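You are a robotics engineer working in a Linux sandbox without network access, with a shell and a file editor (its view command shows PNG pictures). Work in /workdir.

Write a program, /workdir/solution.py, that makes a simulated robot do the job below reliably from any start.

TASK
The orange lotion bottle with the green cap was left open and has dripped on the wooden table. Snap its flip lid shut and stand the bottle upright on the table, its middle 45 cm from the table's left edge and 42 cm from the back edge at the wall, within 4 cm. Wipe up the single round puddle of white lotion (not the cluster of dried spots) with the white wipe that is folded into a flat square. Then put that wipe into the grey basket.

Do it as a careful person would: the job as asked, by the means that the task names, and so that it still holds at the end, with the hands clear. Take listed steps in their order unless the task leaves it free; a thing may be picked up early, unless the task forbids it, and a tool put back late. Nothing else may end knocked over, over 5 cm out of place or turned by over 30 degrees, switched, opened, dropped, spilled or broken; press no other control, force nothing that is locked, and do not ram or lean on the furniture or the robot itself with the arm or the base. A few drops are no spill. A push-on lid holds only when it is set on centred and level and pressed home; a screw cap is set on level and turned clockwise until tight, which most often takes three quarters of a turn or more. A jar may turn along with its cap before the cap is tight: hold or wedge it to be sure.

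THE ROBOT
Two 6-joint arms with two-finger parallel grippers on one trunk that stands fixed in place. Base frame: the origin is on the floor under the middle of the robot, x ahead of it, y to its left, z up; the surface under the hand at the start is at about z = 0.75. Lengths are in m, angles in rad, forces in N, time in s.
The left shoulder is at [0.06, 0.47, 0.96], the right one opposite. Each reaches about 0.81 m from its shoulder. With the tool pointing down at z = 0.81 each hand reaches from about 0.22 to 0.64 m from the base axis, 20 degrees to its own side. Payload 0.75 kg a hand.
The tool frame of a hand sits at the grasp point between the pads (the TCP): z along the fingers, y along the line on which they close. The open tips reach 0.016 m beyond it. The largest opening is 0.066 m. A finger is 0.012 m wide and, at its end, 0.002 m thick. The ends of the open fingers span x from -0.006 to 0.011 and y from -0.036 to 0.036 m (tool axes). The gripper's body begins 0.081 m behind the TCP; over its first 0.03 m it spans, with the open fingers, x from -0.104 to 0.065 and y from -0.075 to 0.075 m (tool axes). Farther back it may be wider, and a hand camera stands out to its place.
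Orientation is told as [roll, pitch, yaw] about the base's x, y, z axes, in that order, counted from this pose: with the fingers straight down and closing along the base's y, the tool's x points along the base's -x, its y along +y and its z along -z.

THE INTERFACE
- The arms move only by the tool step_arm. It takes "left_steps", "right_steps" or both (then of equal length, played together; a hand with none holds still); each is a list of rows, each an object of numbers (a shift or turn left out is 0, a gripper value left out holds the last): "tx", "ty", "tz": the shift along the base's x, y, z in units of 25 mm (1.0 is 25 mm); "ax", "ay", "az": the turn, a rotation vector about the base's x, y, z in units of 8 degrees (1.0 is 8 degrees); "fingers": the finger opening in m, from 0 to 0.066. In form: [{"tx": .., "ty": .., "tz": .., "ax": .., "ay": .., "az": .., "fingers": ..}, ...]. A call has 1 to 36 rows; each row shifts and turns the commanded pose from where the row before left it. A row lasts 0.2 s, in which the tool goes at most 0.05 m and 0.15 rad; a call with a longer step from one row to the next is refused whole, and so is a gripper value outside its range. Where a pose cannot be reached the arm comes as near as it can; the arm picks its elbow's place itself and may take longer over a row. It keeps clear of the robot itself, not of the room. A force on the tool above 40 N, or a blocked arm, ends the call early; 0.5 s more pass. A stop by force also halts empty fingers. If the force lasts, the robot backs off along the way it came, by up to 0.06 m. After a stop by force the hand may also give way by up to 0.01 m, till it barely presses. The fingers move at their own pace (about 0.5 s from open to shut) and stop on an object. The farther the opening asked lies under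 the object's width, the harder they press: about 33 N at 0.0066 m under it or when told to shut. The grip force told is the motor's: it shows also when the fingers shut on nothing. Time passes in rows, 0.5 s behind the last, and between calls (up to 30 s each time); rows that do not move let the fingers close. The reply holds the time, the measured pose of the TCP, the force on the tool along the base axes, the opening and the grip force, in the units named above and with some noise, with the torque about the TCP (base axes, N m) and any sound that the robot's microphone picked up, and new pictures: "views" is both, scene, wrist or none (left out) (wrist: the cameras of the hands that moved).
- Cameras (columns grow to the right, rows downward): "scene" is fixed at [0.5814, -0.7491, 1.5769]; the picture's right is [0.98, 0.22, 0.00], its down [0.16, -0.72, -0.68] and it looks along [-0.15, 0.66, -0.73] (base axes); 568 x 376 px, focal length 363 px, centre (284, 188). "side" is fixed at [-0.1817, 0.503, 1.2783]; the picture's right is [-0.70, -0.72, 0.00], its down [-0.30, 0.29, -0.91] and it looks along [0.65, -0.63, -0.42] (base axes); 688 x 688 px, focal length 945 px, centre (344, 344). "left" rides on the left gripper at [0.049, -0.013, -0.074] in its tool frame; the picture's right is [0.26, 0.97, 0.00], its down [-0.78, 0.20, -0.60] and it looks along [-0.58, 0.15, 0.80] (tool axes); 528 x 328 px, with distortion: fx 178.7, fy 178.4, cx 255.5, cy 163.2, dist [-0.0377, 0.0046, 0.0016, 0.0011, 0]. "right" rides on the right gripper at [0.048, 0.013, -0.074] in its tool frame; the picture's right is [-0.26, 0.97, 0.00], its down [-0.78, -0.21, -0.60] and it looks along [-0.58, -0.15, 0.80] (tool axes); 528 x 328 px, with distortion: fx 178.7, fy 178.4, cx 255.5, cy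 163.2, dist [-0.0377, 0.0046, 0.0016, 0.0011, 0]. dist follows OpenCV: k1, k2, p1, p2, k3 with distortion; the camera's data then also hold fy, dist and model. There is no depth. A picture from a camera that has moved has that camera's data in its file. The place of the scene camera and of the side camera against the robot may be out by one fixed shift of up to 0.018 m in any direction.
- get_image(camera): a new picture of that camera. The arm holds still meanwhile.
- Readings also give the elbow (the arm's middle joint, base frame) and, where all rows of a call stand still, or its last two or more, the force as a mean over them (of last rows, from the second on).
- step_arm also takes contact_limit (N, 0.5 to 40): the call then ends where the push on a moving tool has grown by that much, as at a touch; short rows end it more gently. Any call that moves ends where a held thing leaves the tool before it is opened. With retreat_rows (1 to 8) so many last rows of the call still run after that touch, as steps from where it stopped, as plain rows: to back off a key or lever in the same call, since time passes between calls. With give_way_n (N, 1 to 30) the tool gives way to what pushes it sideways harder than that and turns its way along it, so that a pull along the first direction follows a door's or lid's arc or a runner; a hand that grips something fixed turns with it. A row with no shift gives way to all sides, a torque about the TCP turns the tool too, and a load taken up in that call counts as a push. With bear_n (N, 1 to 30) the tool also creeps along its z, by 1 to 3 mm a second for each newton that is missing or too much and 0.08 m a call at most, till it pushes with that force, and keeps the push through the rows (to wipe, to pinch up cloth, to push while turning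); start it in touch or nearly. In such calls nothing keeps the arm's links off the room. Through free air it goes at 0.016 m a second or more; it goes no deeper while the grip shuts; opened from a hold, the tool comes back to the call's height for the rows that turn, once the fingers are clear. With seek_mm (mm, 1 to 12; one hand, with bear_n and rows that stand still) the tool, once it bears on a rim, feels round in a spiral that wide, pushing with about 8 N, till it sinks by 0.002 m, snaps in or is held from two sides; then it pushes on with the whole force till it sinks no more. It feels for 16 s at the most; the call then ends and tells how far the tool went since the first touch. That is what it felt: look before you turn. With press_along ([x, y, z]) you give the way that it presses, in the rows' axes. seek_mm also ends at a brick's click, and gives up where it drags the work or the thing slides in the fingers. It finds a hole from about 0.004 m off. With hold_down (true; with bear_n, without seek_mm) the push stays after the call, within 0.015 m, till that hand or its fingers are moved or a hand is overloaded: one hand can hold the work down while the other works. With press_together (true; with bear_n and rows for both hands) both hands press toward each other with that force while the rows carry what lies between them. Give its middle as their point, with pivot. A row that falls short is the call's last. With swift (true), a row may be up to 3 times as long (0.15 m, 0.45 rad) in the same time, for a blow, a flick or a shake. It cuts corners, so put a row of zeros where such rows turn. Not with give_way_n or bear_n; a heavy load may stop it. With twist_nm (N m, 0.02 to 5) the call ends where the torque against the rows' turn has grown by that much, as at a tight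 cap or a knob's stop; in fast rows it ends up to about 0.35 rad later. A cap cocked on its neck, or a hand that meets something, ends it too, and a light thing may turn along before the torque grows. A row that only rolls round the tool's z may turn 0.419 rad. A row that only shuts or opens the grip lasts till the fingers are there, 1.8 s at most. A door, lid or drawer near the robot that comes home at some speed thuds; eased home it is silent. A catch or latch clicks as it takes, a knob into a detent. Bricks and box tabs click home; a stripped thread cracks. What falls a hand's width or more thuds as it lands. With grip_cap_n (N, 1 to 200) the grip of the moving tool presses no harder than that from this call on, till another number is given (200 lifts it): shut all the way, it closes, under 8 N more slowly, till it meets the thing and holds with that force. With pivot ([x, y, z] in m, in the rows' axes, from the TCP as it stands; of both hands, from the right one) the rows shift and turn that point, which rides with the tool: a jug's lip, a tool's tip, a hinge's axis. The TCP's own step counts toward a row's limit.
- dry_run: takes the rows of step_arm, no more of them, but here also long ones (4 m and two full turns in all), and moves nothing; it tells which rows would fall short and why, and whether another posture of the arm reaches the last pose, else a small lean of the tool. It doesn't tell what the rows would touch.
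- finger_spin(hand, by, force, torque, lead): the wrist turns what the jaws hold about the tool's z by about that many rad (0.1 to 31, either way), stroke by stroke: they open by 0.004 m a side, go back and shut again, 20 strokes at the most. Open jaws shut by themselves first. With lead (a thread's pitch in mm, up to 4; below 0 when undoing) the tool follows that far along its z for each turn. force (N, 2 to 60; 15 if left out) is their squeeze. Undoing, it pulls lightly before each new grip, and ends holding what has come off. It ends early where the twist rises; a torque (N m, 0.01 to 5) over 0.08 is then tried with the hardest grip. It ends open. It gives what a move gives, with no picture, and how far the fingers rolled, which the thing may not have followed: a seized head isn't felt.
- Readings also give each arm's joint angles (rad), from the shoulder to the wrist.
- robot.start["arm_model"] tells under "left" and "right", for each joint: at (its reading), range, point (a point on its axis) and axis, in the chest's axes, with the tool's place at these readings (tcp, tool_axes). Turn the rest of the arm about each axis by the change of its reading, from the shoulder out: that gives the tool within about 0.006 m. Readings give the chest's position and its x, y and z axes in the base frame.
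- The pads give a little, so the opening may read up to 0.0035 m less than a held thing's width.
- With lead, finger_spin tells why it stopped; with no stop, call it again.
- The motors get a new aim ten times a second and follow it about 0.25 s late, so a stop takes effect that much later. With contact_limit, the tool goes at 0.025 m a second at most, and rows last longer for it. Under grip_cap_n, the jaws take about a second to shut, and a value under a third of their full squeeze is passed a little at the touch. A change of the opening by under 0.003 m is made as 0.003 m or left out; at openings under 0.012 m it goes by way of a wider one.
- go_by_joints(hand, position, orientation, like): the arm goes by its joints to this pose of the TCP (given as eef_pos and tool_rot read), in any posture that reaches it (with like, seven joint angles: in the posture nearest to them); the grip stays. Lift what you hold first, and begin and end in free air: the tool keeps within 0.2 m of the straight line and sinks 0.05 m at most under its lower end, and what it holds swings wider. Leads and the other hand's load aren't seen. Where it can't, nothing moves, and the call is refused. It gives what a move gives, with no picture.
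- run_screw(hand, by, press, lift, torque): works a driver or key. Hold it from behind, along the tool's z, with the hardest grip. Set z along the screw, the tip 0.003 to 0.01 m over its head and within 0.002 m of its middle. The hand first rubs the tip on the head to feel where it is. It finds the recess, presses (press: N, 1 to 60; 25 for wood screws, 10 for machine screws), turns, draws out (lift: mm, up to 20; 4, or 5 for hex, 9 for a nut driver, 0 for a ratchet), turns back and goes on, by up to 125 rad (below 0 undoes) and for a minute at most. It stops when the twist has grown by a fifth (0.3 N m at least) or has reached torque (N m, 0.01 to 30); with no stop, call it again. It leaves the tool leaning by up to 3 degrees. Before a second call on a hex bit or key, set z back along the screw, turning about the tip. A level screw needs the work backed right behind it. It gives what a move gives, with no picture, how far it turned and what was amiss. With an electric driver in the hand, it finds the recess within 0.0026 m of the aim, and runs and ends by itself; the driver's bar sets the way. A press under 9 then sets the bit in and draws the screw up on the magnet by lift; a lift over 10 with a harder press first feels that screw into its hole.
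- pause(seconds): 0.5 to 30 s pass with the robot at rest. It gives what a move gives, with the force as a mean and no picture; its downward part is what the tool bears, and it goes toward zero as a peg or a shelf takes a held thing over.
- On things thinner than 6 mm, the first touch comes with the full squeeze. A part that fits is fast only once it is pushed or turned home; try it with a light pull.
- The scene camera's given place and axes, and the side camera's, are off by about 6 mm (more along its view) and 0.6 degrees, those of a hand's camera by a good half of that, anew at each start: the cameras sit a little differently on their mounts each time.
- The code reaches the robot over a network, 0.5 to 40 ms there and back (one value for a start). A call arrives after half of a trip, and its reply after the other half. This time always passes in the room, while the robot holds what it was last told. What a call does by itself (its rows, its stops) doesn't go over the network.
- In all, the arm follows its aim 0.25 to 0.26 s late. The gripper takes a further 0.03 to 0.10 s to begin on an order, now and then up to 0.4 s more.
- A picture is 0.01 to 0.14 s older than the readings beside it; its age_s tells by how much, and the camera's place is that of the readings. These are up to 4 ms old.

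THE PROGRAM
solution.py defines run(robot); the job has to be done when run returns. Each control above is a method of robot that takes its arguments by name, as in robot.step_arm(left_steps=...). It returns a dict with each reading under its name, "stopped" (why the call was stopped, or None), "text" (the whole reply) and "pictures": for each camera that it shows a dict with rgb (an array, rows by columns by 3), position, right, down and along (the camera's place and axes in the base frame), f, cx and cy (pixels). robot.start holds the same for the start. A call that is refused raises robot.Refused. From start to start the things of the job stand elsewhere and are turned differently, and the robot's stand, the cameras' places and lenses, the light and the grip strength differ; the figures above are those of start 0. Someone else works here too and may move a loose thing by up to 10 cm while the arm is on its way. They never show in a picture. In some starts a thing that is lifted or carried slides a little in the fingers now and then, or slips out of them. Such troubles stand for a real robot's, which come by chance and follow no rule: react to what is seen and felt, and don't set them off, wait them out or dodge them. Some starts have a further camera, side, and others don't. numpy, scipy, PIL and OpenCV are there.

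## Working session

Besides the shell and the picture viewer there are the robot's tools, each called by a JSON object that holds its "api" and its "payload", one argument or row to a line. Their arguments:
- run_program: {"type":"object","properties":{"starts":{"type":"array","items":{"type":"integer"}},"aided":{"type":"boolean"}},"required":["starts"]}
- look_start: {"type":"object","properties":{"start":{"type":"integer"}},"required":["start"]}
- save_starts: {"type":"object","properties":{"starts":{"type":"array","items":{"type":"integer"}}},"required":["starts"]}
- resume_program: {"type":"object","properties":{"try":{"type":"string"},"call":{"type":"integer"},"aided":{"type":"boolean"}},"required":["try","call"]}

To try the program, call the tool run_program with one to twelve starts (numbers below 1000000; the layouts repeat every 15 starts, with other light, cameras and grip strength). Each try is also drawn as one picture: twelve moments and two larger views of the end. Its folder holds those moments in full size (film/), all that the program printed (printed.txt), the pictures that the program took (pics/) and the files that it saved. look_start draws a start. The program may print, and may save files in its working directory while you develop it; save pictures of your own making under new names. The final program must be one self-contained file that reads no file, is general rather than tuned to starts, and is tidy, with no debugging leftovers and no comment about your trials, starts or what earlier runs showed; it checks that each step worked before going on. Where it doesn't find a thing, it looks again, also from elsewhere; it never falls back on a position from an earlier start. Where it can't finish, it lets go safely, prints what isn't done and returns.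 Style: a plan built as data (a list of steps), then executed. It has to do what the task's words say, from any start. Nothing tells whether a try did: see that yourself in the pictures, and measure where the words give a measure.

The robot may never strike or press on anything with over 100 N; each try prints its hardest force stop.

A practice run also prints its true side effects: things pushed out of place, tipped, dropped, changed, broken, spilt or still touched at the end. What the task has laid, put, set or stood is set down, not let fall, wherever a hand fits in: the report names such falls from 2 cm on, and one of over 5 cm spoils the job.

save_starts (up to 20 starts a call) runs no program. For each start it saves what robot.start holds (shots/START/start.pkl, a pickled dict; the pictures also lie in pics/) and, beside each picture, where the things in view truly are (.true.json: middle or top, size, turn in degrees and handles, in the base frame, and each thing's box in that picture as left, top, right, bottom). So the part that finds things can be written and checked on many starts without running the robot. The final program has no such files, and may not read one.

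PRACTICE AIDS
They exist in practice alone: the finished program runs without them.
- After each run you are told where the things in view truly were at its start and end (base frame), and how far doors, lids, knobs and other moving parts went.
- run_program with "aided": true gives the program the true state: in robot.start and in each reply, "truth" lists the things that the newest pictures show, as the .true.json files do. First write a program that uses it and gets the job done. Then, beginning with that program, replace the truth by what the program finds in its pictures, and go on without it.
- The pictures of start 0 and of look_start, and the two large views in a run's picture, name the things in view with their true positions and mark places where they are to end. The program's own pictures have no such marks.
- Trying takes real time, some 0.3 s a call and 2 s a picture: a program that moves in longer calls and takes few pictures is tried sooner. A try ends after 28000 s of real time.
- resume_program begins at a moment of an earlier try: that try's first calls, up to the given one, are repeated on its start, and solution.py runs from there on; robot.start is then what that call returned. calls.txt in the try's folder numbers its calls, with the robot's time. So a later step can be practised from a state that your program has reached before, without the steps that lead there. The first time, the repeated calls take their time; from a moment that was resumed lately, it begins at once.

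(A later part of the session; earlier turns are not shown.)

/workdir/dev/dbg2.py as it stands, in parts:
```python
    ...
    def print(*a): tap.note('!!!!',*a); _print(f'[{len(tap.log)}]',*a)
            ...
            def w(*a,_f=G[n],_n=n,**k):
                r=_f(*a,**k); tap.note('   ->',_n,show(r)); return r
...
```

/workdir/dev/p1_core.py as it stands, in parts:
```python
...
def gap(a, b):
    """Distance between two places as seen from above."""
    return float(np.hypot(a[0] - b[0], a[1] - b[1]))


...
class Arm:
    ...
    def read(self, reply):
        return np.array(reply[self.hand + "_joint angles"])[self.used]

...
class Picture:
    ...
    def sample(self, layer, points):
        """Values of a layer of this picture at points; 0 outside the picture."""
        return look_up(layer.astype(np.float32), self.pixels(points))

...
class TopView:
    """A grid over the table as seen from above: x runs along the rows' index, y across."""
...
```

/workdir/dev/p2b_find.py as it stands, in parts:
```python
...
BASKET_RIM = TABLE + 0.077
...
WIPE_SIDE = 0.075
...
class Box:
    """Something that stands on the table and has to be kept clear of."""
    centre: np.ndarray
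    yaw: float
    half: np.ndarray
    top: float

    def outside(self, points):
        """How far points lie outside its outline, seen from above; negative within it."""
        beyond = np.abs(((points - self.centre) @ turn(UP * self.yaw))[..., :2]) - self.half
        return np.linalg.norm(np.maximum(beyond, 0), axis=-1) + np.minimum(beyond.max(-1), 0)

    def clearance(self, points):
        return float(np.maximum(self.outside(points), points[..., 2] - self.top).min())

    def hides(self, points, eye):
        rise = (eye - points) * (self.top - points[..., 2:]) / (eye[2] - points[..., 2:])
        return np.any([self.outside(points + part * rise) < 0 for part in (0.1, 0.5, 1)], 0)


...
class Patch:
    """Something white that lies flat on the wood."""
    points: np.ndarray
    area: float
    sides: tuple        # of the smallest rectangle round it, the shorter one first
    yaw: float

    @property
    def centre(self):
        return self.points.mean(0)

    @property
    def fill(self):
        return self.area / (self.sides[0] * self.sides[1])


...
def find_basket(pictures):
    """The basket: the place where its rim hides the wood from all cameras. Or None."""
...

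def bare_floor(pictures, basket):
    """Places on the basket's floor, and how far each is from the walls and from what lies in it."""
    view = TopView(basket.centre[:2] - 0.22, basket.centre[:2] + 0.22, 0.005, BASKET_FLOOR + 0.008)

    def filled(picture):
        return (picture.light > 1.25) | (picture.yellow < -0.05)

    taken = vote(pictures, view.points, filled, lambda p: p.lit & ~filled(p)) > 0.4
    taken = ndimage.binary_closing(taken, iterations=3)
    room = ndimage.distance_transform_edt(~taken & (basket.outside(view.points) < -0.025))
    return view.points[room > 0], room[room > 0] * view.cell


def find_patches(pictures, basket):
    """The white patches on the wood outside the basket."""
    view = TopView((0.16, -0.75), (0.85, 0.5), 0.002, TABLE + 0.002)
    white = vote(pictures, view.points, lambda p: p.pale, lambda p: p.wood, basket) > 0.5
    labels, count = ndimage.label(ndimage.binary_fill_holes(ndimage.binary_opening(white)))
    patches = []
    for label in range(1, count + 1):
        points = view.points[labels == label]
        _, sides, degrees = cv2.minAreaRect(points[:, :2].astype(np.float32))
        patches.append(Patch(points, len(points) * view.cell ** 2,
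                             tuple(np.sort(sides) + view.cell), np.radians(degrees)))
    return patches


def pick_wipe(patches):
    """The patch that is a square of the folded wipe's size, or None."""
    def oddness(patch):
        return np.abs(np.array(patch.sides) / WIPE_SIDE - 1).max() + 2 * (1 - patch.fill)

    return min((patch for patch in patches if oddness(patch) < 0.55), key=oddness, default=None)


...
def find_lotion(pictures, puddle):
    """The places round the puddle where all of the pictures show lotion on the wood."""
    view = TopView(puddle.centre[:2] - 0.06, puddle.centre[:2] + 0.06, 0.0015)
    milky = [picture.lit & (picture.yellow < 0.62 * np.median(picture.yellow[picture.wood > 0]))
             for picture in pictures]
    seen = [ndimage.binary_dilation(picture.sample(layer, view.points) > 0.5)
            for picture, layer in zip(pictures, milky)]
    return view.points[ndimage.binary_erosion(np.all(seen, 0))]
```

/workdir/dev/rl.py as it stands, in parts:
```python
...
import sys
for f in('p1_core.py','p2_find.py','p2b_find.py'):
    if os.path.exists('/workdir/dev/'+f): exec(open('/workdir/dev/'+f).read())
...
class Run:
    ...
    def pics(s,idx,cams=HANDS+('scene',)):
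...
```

View /workdir/view/a.png

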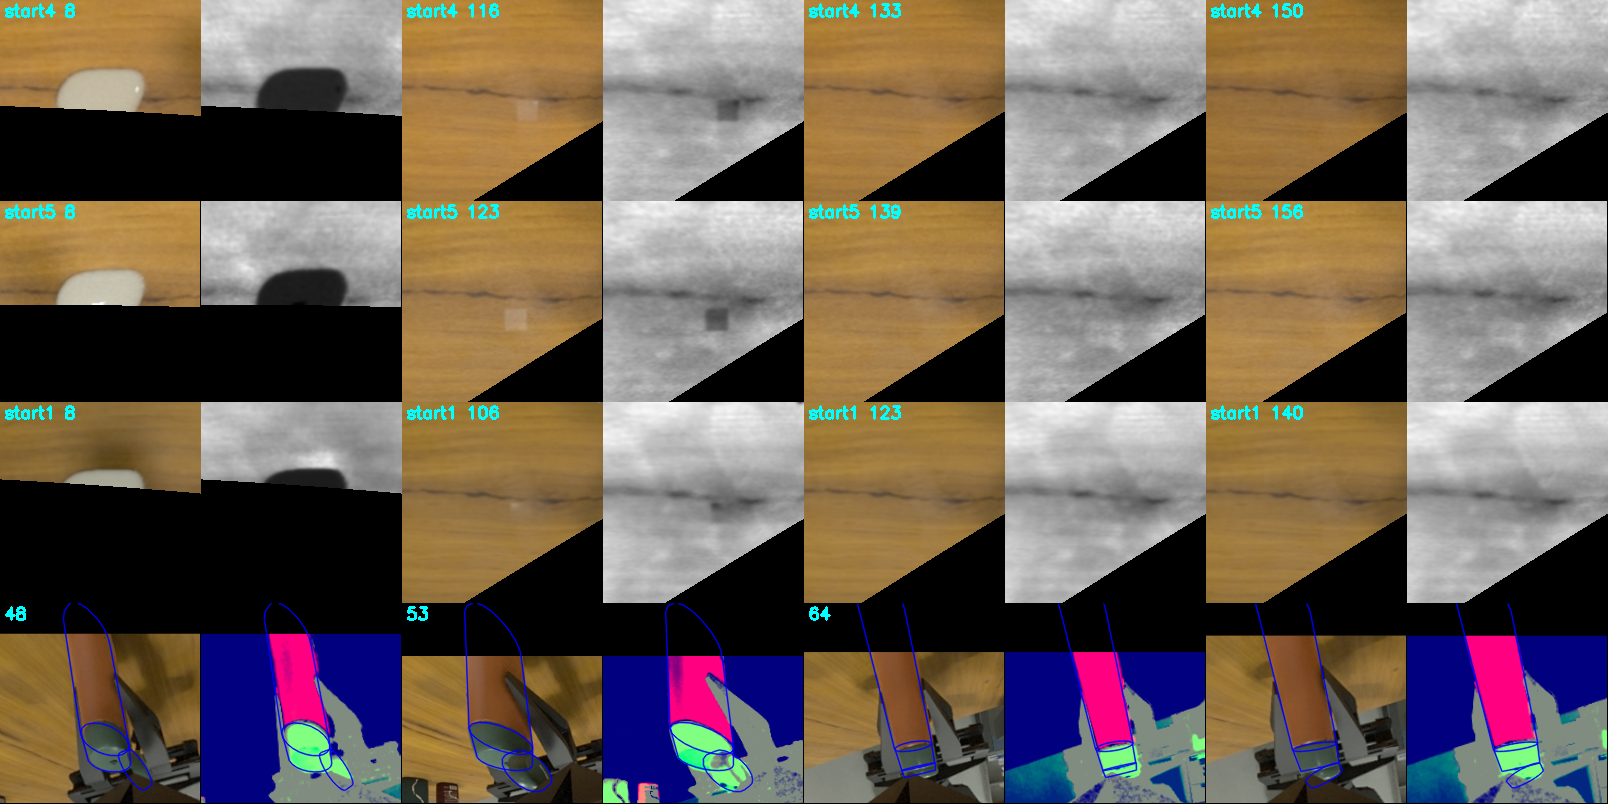

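```bash
cd /workdir/dev; python - <<'E'
s=open('p2b_find.py').read()
s=s.replace('''    yaw: float

    @property
    def centre(self):''','''    witnesses: int      # how many hand cameras' pictures show it white with wood all round

    @property
    def centre(self):''')
a=s.index("    patches = []\n"); b=s.index("def pick_wipe(")
s=s[:a]+'''    patches = []
    for label in range(1, count + 1):
        inside = labels == label
        points, beyond = view.points[inside], ndimage.distance_transform_edt(~inside) * view.cell
        ring = view.points[(beyond > 0.005) & (beyond < 0.011)]
        witnesses = sum(p.sample(p.pale, points).mean() > 0.7 and p.sample(p.wood, ring).mean() > 0.7
                        for p in pictures if p.camera in HANDS)
        sides = np.sort(cv2.minAreaRect(points[:, :2].astype(np.float32))[1]) + view.cell
        patches.append(Patch(points, len(points) * view.cell ** 2, sides, witnesses))
    return patches


'''+s[b:]
s=s.replace("    sides: tuple        #","    sides: np.ndarray   #").replace("np.abs(np.array(patch.sides) / WIPE_SIDE - 1)","np.abs(patch.sides / WIPE_SIDE - 1)")
s=s.replace('''def bare_floor(''','''def basket_has_moved(pictures, basket):
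    """Whether a camera sees wood where the basket's rim should hide it."""
    points = TopView(basket.centre[:2] - 0.22, basket.centre[:2] + 0.22, 0.005, BASKET_RIM).points
    inside = points[basket.outside(points) < -0.02]
    return max(picture.sample(picture.wood, inside).mean() for picture in pictures) > 0.03


def bare_floor(''')
s=s.replace('''    milky = [picture.lit & (picture.yellow < 0.62 * np.median(picture.yellow[picture.wood > 0]))
             for picture in pictures]
''','''    milky = [(p.light > 0.8) & (p.yellow < 0.62 * np.median(p.yellow[p.wood > 0]))
             for p in pictures]
''')
open('p2b_find.py','w').write(s)
E
cat > m4.py <<'E'
from rl import *
for name in sys.argv[1:]:
    R=Run(name); P=R.pics(range(24)); B=find_basket(P); pa=find_patches(P,B); w=pick_wipe(pa)
    points = TopView(B.centre[:2] - 0.22, B.centre[:2] + 0.22, 0.005, BASKET_RIM).points; inside = points[B.outside(points) < -0.02]
    print(name,'moved %.3f'%max(p.sample(p.wood,inside).mean() for p in P),len(pa),[(p.centre[:2].round(2).tolist(),round(p.area*1e4),round(float(p.fill),2),int(p.witnesses)) for p in pa if 6e-4<p.area<0.009])
    pu=min(pa,key=lambda p:gap(p.centre,w.centre+[-0.06,-0.137,0]))
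    idx=[i for i,r in enumerate(R.L) if i>60 and r.get('kw',{}).get('views')=='wrist' and 'right_steps' in r['kw'] and 0.87<r['right_eef_pos'][2]<0.92 and 0.01>r['right_gripper_width']>0.0003]
    if name[:3]=='012': print('    lotion',[len(find_lotion(R.pics(idx[k:k+2]),pu)) for k in range(0,len(idx),2)])
E
python m4.py 009_start9 009_start13 011 012_start{0,1_,4,5,7,10} 2>&1 | tail -20; python m4.py 012_start{4,5,7,10}
```

```text
009_start9 moved 0.019 13 [([0.28, -0.17], 32, 0.77, 4), ([0.34, -0.03], 62, 0.95, 4), ([0.56, -0.74], 10, 0.67, 0), ([0.66, -0.52], 30, 0.69, 0), ([0.8, -0.71], 53, 0.24, 0), ([0.78, 0.03], 30, 0.57, 0)]
009_start13 moved 0.024 19 [([0.28, -0.13], 31, 0.76, 6), ([0.34, 0.01], 62, 0.94, 7), ([0.37, 0.19], 6, 0.49, 0), ([0.65, -0.48], 35, 0.66, 1), ([0.76, 0.31], 8, 0.65, 0), ([0.79, 0.06], 47, 0.49, 0), ([0.82, 0.3], 9, 0.58, 0)]
011 moved 0.024 19 [([0.28, -0.23], 32, 0.76, 5), ([0.34, -0.09], 62, 0.94, 4), ([0.65, -0.73], 39, 0.62, 0), ([0.65, -0.59], 28, 0.68, 0), ([0.78, -0.04], 28, 0.7, 0), ([0.8, -0.71], 10, 0.69, 0)]
012_start0 moved 0.026 28 [([0.16, -0.04], 17, 0.73, 0), ([0.28, -0.13], 33, 0.78, 4), ([0.35, 0.01], 65, 0.91, 3), ([0.66, -0.47], 14, 0.7, 0), ([0.77, 0.31], 9, 0.66, 0), ([0.8, 0.07], 33, 0.68, 0), ([0.81, 0.21], 15, 0.73, 0), ([0.83, -0.62], 6, 0.58, 0)]
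    lotion []
Traceback (most recent call last):
  File "/workdir/dev/m4.py", line 3, in <module>
    R=Run(name); P=R.pics(range(24)); B=find_basket(P); pa=find_patches(P,B); w=pick_wipe(pa)
  File "/workdir/dev/rl.py", line 9, in __init__
    s.dir=sorted(glob.glob(f'/workdir/runs/{name}*'))[0]; s.L=rlog(s.dir); st=s.L[0]
          ~~~~~~~~~~~~~~~~~~~~~~~~~~~~~~~~~~~~~~~~~~~^^^
IndexError: list index out of range
012_start4 moved 0.031 32 [([0.17, 0.33], 59, 0.59, 0), ([0.27, -0.13], 32, 0.77, 5), ([0.34, 0.01], 62, 0.94, 7), ([0.64, -0.49], 29, 0.7, 0), ([0.76, -0.48], 52, 0.75, 0), ([0.76, 0.3], 7, 0.67, 0), ([0.8, 0.04], 53, 0.5, 1), ([0.79, -0.6], 9, 0.63, 0), ([0.83, 0.2], 11, 0.65, 0), ([0.84, -0.43], 8, 0.71, 0)]
    lotion [0, 0, 0]
012_start5 moved 0.010 23 [([0.16, -0.2], 13, 0.73, 0), ([0.28, -0.23], 32, 0.79, 2), ([0.34, -0.09], 63, 0.94, 3), ([0.36, 0.08], 7, 0.65, 0), ([0.65, -0.72], 38, 0.77, 1), ([0.66, -0.58], 30, 0.7, 0), ([0.76, 0.21], 7, 0.77, 0), ([0.8, -0.05], 54, 0.77, 0), ([0.79, 0.08], 9, 0.75, 0), ([0.81, -0.7], 28, 0.47, 0)]
    lotion [0, 0, 0]
012_start7 moved 0.008 21 [([0.28, -0.13], 32, 0.77, 5), ([0.34, 0.01], 62, 0.92, 6), ([0.65, -0.47], 35, 0.66, 1), ([0.76, 0.31], 8, 0.76, 0), ([0.79, 0.07], 38, 0.64, 0), ([0.79, 0.22], 20, 0.77, 0), ([0.81, -0.42], 17, 0.75, 0)]
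    lotion [0, 0, 1]
012_start10 moved 0.012 23 [([0.28, -0.18], 33, 0.77, 4), ([0.34, -0.04], 62, 0.93, 4), ([0.65, -0.51], 34, 0.62, 0), ([0.67, -0.7], 73, 0.64, 1), ([0.79, 0.03], 32, 0.72, 0), ([0.79, 0.17], 21, 0.77, 0), ([0.82, -0.7], 54, 0.48, 0), ([0.81, -0.45], 11, 0.76, 0)]
    lotion [0, 0, 0]
```

```bash
cd /workdir/dev; ls; wc -l p1_core.py p2_find.py p2b_find.py p3_rig.py p4_job.py; cat p1_core.py
```

```text
b1.py
b2.py
c1.py
c10.py
c11.py
c2.py
c3.py
c4.py
c5.py
c6.py
c7.py
c8.py
c9.py
cam.py
dbg.py
dbg2.py
e1.py
e2.py
e3.py
e4.py
f1.py
g1.py
head.py
kin.py
lib.py
m1.py
m2.py
m3.py
m4.py
mk.sh
mkd.sh
p1_core.py
p2_find.py
p2b_find.py
p3_rig.py
p4_job.py
pl.py
pl2.py
reg.py
rl.py
sh.py
su.sh
t1.py
t2.py
v1.py
w1.py
w2.py
w3.py
w4.py
x1.py
x2.py
x3.py
  436 p1_core.py
  111 p2_find.py
  176 p2b_find.py
  145 p3_rig.py
  479 p4_job.py
 1347 total
"""Shut the lotion bottle, stand it at its place, wipe up the puddle and put the wipe away.

The job is the list PLAN at the end of this file. Lengths are in m, and all places are in the
base frame. The arms' readings are some degrees off, so the program first matches the wood grain
in the hand cameras against the scene camera, and learns from that where the hands truly are.
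"""
from dataclasses import dataclass
from itertools import product
from typing import Callable

import cv2
import numpy as np
from scipy import ndimage
from scipy.optimize import least_squares, minimize
from scipy.spatial.transform import Rotation

FROM_LEFT, FROM_BACK = 0.45, 0.42   # the bottle's place, from the table's edges
LEFT, RIGHT = HANDS = ("left", "right")
TABLE = 0.75                    # height of the table top
UP = np.array([0.0, 0.0, 1.0])
DOWN = np.diag([-1.0, 1.0, -1.0])   # tool axes with the fingers straight down
OPEN = 0.066                    # widest opening of the fingers
TIP = 0.016                     # the finger ends reach this far beyond the TCP
TIP_CORNERS = np.array([[0.0075, -0.0345, TIP], [0.0075, 0.0345, TIP]])  # open, camera side
JOINT_PLAY = np.radians([0.15, 0.85, 0.5, 0.05, 0.3, 0.1])  # lead that friction takes up


class Trouble(Exception):
    """A step did not work out."""


# ---------------------------------------------------------------- geometry

def turn(vector):
    """Rotation matrix of a rotation vector."""
    return cv2.Rodrigues(np.asarray(vector, float))[0]


def turn_between(start, end):
    """Rotation vector, in base axes, that takes one orientation to another."""
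    return Rotation.from_matrix(end @ start.T).as_rotvec()


def heading(yaw):
    return np.array([np.cos(yaw), np.sin(yaw), 0.0])


def bearing(vector):
    return float(np.arctan2(vector[1], vector[0]))


def wrap(angle):
    return (angle + np.pi) % (2 * np.pi) - np.pi


def aim(yaw, tilt):
    """Tool axes for fingers that lean from straight down toward yaw and close level."""
    return turn(UP * yaw) @ turn([0.0, -tilt, 0.0]) @ DOWN


def at_height(point, z):
    return np.array([point[0], point[1], z])


def gap(a, b):
    """Distance between two places as seen from above."""
    return float(np.hypot(a[0] - b[0], a[1] - b[1]))


def between(poses, stride, swing):
    """The poses along a chain of straight moves, at most a stride and a swing apart."""
    for (p0, r0), (p1, r1) in zip(poses, poses[1:]):
        spin = turn_between(r0, r1)
        count = int(np.ceil(max(np.linalg.norm(p1 - p0) / stride,
                                np.linalg.norm(spin) / swing, 1)))
        for part in np.arange(1, count + 1) / count:
            yield p0 + (p1 - p0) * part, turn(spin * part) @ r0


class Arm:
    """Kinematics of one arm, with what has been learned about its errors."""

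    def __init__(self, start, hand):
        model = start["arm_model"][hand]
        chest, origin = np.array(start["chest axes"], float).T, start["chest position"]
        self.hand = hand
        self.used = [i for i, (low, high) in enumerate(model["range"]) if high > low]
        self.rest = np.array(model["at"])[self.used]
        self.limits = np.array(model["range"])[self.used].T
        self.points = np.array(model["point"])[self.used] @ chest.T + origin
        axes = np.array(model["axis"])[self.used] @ chest.T
        self.axes = axes / np.linalg.norm(axes, axis=1, keepdims=True)
        self.tcp = chest @ model["tcp"] + origin
        self.tool = Rotation.from_matrix(chest @ np.array(model["tool_axes"]).T).as_matrix()
        self.shoulder = self.points[1]
        self.joints = self.read(start)
        self.offsets = np.zeros(6)  # true joint angles less their readings
        self.lead = np.zeros(6)     # how far the command runs ahead of the readings

    def read(self, reply):
        return np.array(reply[self.hand + "_joint angles"])[self.used]

    def chain(self, joints):
        """The TCP, the tool axes, and a point on and the way of each joint's axis."""
        rotation, shift, points, axes = np.eye(3), np.zeros(3), [], []
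        for point, axis, angle in zip(self.points, self.axes, joints - self.rest):
            points.append(rotation @ point + shift)
            axes.append(rotation @ axis)
            step = turn(axis * angle)
            shift = shift + rotation @ (point - step @ point)
            rotation = rotation @ step
        return rotation @ self.tcp + shift, rotation @ self.tool, np.array(points), np.array(axes)

    def pose(self, joints=None):
        """True pose of the TCP at these readings (the present ones if left out)."""
        return self.chain((self.joints if joints is None else joints) + self.offsets)[:2]

    def solve(self, place, axes, joints):
        """Readings near the given ones that bring the TCP truly to a pose, or None."""
        for _ in range(40):
            now, now_axes, points, ways = self.chain(joints + self.offsets)
            miss = np.r_[place - now, 0.2 * cv2.Rodrigues(axes @ now_axes.T)[0].ravel()]
            if np.linalg.norm(miss) < 1e-4:
                return joints
            slope = np.vstack([np.cross(ways, now - points).T, 0.2 * ways.T])
            step = slope.T @ np.linalg.solve(slope @ slope.T + 2e-5 * np.eye(6), miss)
            joints = np.clip(joints + step * min(1.0, 0.4 / np.abs(step).max()), *self.limits)
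        return None

    def posture(self, place, axes, bend=1):
        """Readings for a pose with the wrist bent down (1) or up (-1), or None."""
        waist = wrap(bearing(place - self.shoulder) - bearing(self.tcp - self.shoulder))
        waist = self.rest[0] + waist * self.axes[0][2]
        for roll in (0.0, 1.3, -1.3):
            joints = self.solve(place, axes, np.array([waist, 0.2, 1.6, roll, bend, -roll]))
            if joints is not None and joints[4] * bend > 0:
                return joints
        return None

    def stretch(self, joints):
        """Distance from the shoulder to the wrist."""
        return float(np.linalg.norm(self.chain(joints)[2][4] - self.shoulder))


# ---------------------------------------------------------------- pictures

class Picture:
    """A camera picture, the camera's pose, and colours freed of the camera's colour cast."""

    WOOD = 0.39     # redness, log(red / green), to which the wood is normalised

    def __init__(self, camera, data, joints=None):
        self.camera, self.joints, self.rgb = camera, joints, data["rgb"]
        self.told_place = np.array(data["position"], float)
        axes = np.array([data["right"], data["down"], data["along"]], float).T
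        self.told_axes = Rotation.from_matrix(axes).as_matrix()
        self.place, self.axes = self.told_place, self.told_axes
        self.lens = np.array([[data["f"], 0, data["cx"]],
                              [0, data.get("fy", data["f"]), data["cy"]], [0, 0, 1.0]])
        self.warp = np.array(data.get("dist", np.zeros(5)), float)
        logs = np.log(cv2.GaussianBlur(self.rgb.astype(np.float32), (0, 0), 0.7) + 8)
        red, self.yellow = logs[..., 0] - logs[..., 1], logs[..., 1] - logs[..., 2]
        woody = (red > 0.2) & (red < 0.58) & (self.yellow > 0.6)
        self.red = red + (self.WOOD - np.median(red[woody]) if woody.sum() > 300 else 0.0)
        self.light = np.exp(logs[..., 1]) - 8
        wood = ((np.abs(self.red - self.WOOD) < 0.09) & (self.yellow > 0.5)).astype(np.uint8)
        for operation in (cv2.MORPH_OPEN, cv2.MORPH_CLOSE):
            wood = cv2.morphologyEx(wood, operation, np.ones((3, 3)))
        self.wood = wood
        self.light /= np.median(self.light[wood > 0]) if wood.any() else 90.0
        self.lit = self.light > 0.42    # the robot is darker than this
        self.pale = (self.light > 0.65) & (self.yellow < 0.45) & (np.abs(self.red) < 0.2)

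    def pixels(self, points):
        """Columns and rows of points; far outside the picture for those behind the camera."""
        local = (np.asarray(points, float) - self.place) @ self.axes
        depth = np.maximum(local[..., 2], 1e-3)
        u, v = local[..., 0] / depth, local[..., 1] / depth
        square = np.minimum(u * u + v * v, 5.0)
        k1, k2, p1, p2, k3 = self.warp
        bend = 1 + square * (k1 + square * (k2 + square * k3))
        u, v = (u * bend + np.clip(2 * p1 * u * v + p2 * (square + 2 * u * u), -0.1, 0.1),
                v * bend + np.clip(p1 * (square + 2 * v * v) + 2 * p2 * u * v, -0.1, 0.1))
        return np.stack([u, v], -1) * np.diag(self.lens)[:2] + self.lens[:2, 2]

    def rays(self, pixels):
        """Lines of sight of pixels, in the camera's axes."""
        flat = cv2.undistortPointsIter(np.asarray(pixels, float).reshape(-1, 1, 2), self.lens,
                                       self.warp, None, None, (3, 20, 1e-6)).reshape(-1, 2)
        return np.c_[flat, np.ones(len(flat))]

    def points(self, pixels, z=TABLE):
        """Where the lines of sight of pixels meet the level z."""
        return land(self.rays(pixels), self.place, self.axes, z)

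    def sample(self, layer, points):
        """Values of a layer of this picture at points; 0 outside the picture."""
        return look_up(layer.astype(np.float32), self.pixels(points))

    def sharpness(self, points):
        """Pixels to the square metre on level ground at points."""
        ways = points - self.place
        return self.lens[0, 0] ** 2 * np.abs(ways[..., 2]) / np.linalg.norm(ways, axis=-1) ** 3


def land(rays, place, axes, z=TABLE):
    ways = rays @ axes.T
    return place + ways * ((z - place[2]) / np.minimum(ways[:, 2], -1e-3))[:, None]


def look_up(layer, pixels):
    return ndimage.map_coordinates(layer, [pixels[..., 1], pixels[..., 0]], np.float32, order=1)


class TopView:
    """A grid over the table as seen from above: x runs along the rows' index, y across."""

    def __init__(self, low, high, cell, z=TABLE):
        self.low, self.cell = np.array(low, float), cell
        x, y = np.meshgrid(*(np.arange(a, b, cell) for a, b in zip(low, high)), indexing="ij")
        self.points = np.stack([x, y, np.full_like(x, z)], -1)

    def pixels(self, points):
        return ((points[..., :2] - self.low) / self.cell)[..., ::-1]

    def places(self, pixels):
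        return np.asarray(pixels, float)[..., ::-1] * self.cell + self.low


# ---------------------------------------------------------------- calibration

GRAIN_VIEW = TopView((0.15, -0.8), (1.05, 0.65), 0.002)


def grain(picture):
    """The wood's grain as seen from above, and where the picture shows it."""
    pixels = picture.pixels(GRAIN_VIEW.points)
    inside = cv2.erode(picture.wood, np.ones((5, 5)), borderValue=0)
    reach = ((GRAIN_VIEW.points - picture.place) ** 2).sum(-1)
    sharp = reach < 0.009 * picture.lens[0, 0] * (picture.place[2] - TABLE)
    seen = ((look_up(inside, pixels) > 0.99) & sharp).astype(np.float32)
    shade = look_up(np.log(picture.rgb[..., :2].sum(-1) + 16.0), pixels) * seen
    fine, coarse = (cv2.GaussianBlur(shade, (0, 0), size)
                    / np.maximum(cv2.GaussianBlur(seen, (0, 0), size), 1e-3) for size in (0.8, 4))
    detail = (fine - coarse) * seen
    spread = 4.5 * np.median(np.abs(detail[seen > 0])) if seen.any() else 1.0
    return (3 * np.tanh(detail / spread)).astype(np.float32), seen


def nudge(picture, change):
    """The camera's pose after a turn (first three numbers) and a shift (last three)."""
    return picture.place + change[3:], turn(change[:3]) @ picture.axes


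def match_roughly(picture, reference, span, random):
    """Searches for the camera pose at which the picture's grain falls on the reference."""
    size, roam = 24, 40
    detail, seen = grain(picture)
    padded = np.pad(reference, roam)
    centres, fits = [], []
    for i in range(0, seen.shape[0] - size, size):
        for j in range(0, seen.shape[1] - size, size):
            if seen[i:i + size, j:j + size].mean() > 0.5:
                fit = cv2.matchTemplate(padded[i:i + size + 2 * roam, j:j + size + 2 * roam],
                                        detail[i:i + size, j:j + size], cv2.TM_CCORR)
                fits.append(np.pad(fit[1:-1, 1:-1], 1))
                centres.append(GRAIN_VIEW.points[i + size // 2, j + size // 2])
    if len(fits) < 8:
        return
    exact, centres = np.array(fits), np.array(centres)
    soft = ndimage.gaussian_filter(ndimage.maximum_filter(exact, (1, 3, 3)), (0, 0.8, 0.8))

    def score(changes, maps):
        ways = (centres - picture.place) @ Rotation.from_rotvec(changes[:, :3]).inv().as_matrix()
        places = (picture.place + changes[:, 3:])[:, None]
        reach = (TABLE - places[..., 2:]) / np.minimum(ways[..., 2:], -1e-3)
        cells = (places + ways * reach - centres)[..., :2] / GRAIN_VIEW.cell
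        cells = np.clip(np.rint(cells) + roam, 0, 2 * roam).astype(int)
        return maps[np.arange(len(centres)), cells[..., 0], cells[..., 1]].sum(1)

    changes = random.uniform(-1, 1, (20000, 6)) * span
    scores = score(changes, soft)
    stride = np.r_[np.radians([1, 1, 1]), 0.006, 0.008, 0.006]
    for keep, scale, maps in ((400, 1, soft), (200, 0.6, soft), (100, 0.4, soft),
                              (50, 0.25, exact), (20, 0.15, exact)):
        steps = random.normal(size=(keep, 40, 6)) * stride * scale
        steps[:, 0] = 0
        steps[..., 3:5] += steps[..., 1::-1] * [0.9, -0.9] * (picture.place[2] - TABLE)
        changes = changes[np.argsort(-scores)[:keep], None] + steps
        scores = score(changes.reshape(-1, 6), maps).reshape(keep, -1)
        changes, scores = changes[np.arange(keep), scores.argmax(1)], scores.max(1)
    picture.place, picture.axes = nudge(picture, changes[scores.argmax()])


def match_finely(picture, reference, covered):
    """Refines the camera's pose on the grain. Gives the correlation and the matched points."""
    slopes = np.gradient(reference)[::-1]
    for _ in range(2):
        detail, seen = grain(picture)
        both = (seen * covered)[::2, ::2] > 0
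        if both.sum() < 1500:
            return 0.0, None
        rays = (GRAIN_VIEW.points[::2, ::2][both] - picture.place) @ picture.axes
        own = detail[::2, ::2][both]
        for _ in range(10):
            cells = GRAIN_VIEW.pixels(land(rays, picture.place, picture.axes))
            other = look_up(reference, cells)
            slope = np.stack([look_up(layer, cells) for layer in slopes], -1)
            moved = [GRAIN_VIEW.pixels(land(rays, *nudge(picture, 1e-4 * way)))
                     for way in np.eye(6)]
            effect = (1e4 * (np.array(moved) - cells) * slope).sum(-1).T
            miss = own * (own @ other) / (own @ own) - other
            change = np.linalg.lstsq(effect, miss, rcond=None)[0]
            picture.place, picture.axes = nudge(picture, 1.6 * change)
    agreement = own @ other / max(np.linalg.norm(own) * np.linalg.norm(other), 1e-6)
    return float(agreement), land(rays, picture.place, picture.axes)


def find_finger_corners(pictures):
    """Pixels of the open fingers' end corners: they stay dark in all of a hand's pictures."""
    bright = np.max([cv2.GaussianBlur(p.rgb.max(-1).astype(np.float32), (0, 0), 0.6)
                     for p in pictures], 0)
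    dark = cv2.resize(bright, None, fx=4, fy=4) < 0.55 * np.median(bright[:100])
    labels = ndimage.label(dark)[0]
    corners, width = [], dark.shape[1]
    for side, strip in ((1, labels[400:, width // 4:width // 3]),
                        (-1, labels[400:, -width // 3:-width // 4])):
        if not strip.any():
            return None
        rows, columns = np.nonzero(labels == np.bincount(strip[strip > 0]).argmax())
        near = (side == 1) == (pictures[0].camera == "left")
        reach = side * columns * (1.0 if near else 0.25) - rows
        reach[side * (columns - width / 2) > 0] = -np.inf
        end = reach > reach.max() - 1
        corners.append((np.array([columns[end].mean(), rows[end].mean()]) + 0.5) / 4 - 0.5)
    return np.array(corners)


class Calibration:
    """The errors of the scene camera, of the joint readings and of the hand cameras' mounts."""

    HAND_SPREAD = [0.02] * 3 + [0.06] * 3 + [0.006] * 3 + [0.007] * 3
    SPREAD = np.array([0.008] * 3 + [0.013] * 3 + HAND_SPREAD * 2)

    def __init__(self, arms, start):
        self.arms, self.errors = arms, np.zeros(30)
        self.random = np.random.default_rng(0)
        self.mounts, self.corners, self.ties, self.pictures = {}, {}, {}, []
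        self.scene = Picture("scene", start["pictures"]["scene"])
        for hand, arm in arms.items():
            picture, (place, axes) = Picture(hand, start["pictures"][hand]), arm.pose()
            self.mounts[hand] = (picture.place - place) @ axes, axes.T @ picture.axes

    def part(self, errors, hand):
        return errors[6:18] if hand == "left" else errors[18:]

    def mount(self, errors, hand):
        own, (place, axes) = self.part(errors, hand), self.mounts[hand]
        return place + own[9:], turn(own[6:9]) @ axes

    def camera_pose(self, errors, picture):
        if picture.camera == "scene":
            return picture.told_place + errors[3:6], turn(errors[:3]) @ picture.told_axes
        joints = picture.joints + self.part(errors, picture.camera)[:6]
        place, axes = self.arms[picture.camera].chain(joints)[:2]
        mount_place, mount_axes = self.mount(errors, picture.camera)
        return place + axes @ mount_place, axes @ mount_axes

    def correct(self, picture):
        picture.place, picture.axes = self.camera_pose(self.errors, picture)
        return picture

    def tie_misses(self, errors, picture):
        own_rays, scene_rays = self.ties[picture]
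        own = land(own_rays, *self.camera_pose(errors, picture))
        return (own - land(scene_rays, *self.camera_pose(errors, self.scene)))[:, :2]

    def fit(self):
        def misses(errors):
            parts = [errors / self.SPREAD]
            parts += [self.tie_misses(errors, picture) / 0.002 for picture in self.ties]
            for hand, rays in self.corners.items():
                place, axes = self.mount(errors, hand)
                local = (TIP_CORNERS - place) @ axes
                parts.append((local / local[:, 2:] - rays)[:, :2] / 0.002)
            return np.concatenate([part.ravel() for part in parts])

        self.errors = least_squares(misses, self.errors, loss="soft_l1", x_scale=0.01,
                                    max_nfev=15).x
        for hand, arm in self.arms.items():
            arm.offsets = self.part(self.errors, hand)[:6]
        for picture in self.pictures:
            self.correct(picture)

    def tie(self, picture, reference, covered, spans):
        """Ties a hand's picture to the scene camera, searching ever wider till it matches."""
        best = 0.0
        self.ties.pop(picture, None)
        for span in spans:
            self.correct(picture)
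            for share in (1.0, 0.3) if span else ():
                match_roughly(picture, reference, span * share * np.repeat([0.12, 0.035], 3),
                              self.random)
            agreement, points = match_finely(picture, reference, covered)
            if agreement > max(best, 0.55):
                best, points = agreement, self.random.choice(points, 16)
                self.ties[picture] = [(points - p.place) @ p.axes for p in (picture, self.scene)]
            if best > 0.7:
                break
        self.correct(picture)

    def learn(self, pictures):
        """Takes in pictures of the scene camera and of open, empty hands."""
        self.pictures += [self.correct(picture) for picture in pictures]
        wrist = [picture for picture in self.pictures if picture.camera in HANDS]
        for hand in {picture.camera for picture in wrist}:
            own = [picture for picture in wrist if picture.camera == hand]
            corners = find_finger_corners(own)
            if corners is not None:
                self.corners[hand] = own[0].rays(corners)
        for spans in ((1, 1, 1), (0, 0.3)):
            self.correct(self.scene)
            layers = [grain(picture) for picture in self.pictures if picture.camera == "scene"]
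            count = sum(seen for _, seen in layers)
            reference = sum(detail for detail, _ in layers) / np.maximum(count, 1)
            for picture in wrist:
                self.tie(picture, reference, count > 0, spans)
            self.fit()
        for picture in list(self.ties):
            if np.abs(self.tie_misses(self.errors, picture)).mean() > 0.003:
                del self.ties[picture]
        self.fit()

    def matched(self, hand):
        """How many of a hand's pictures agree with what has been learned."""
        return sum(picture.camera == hand for picture in self.ties)
```

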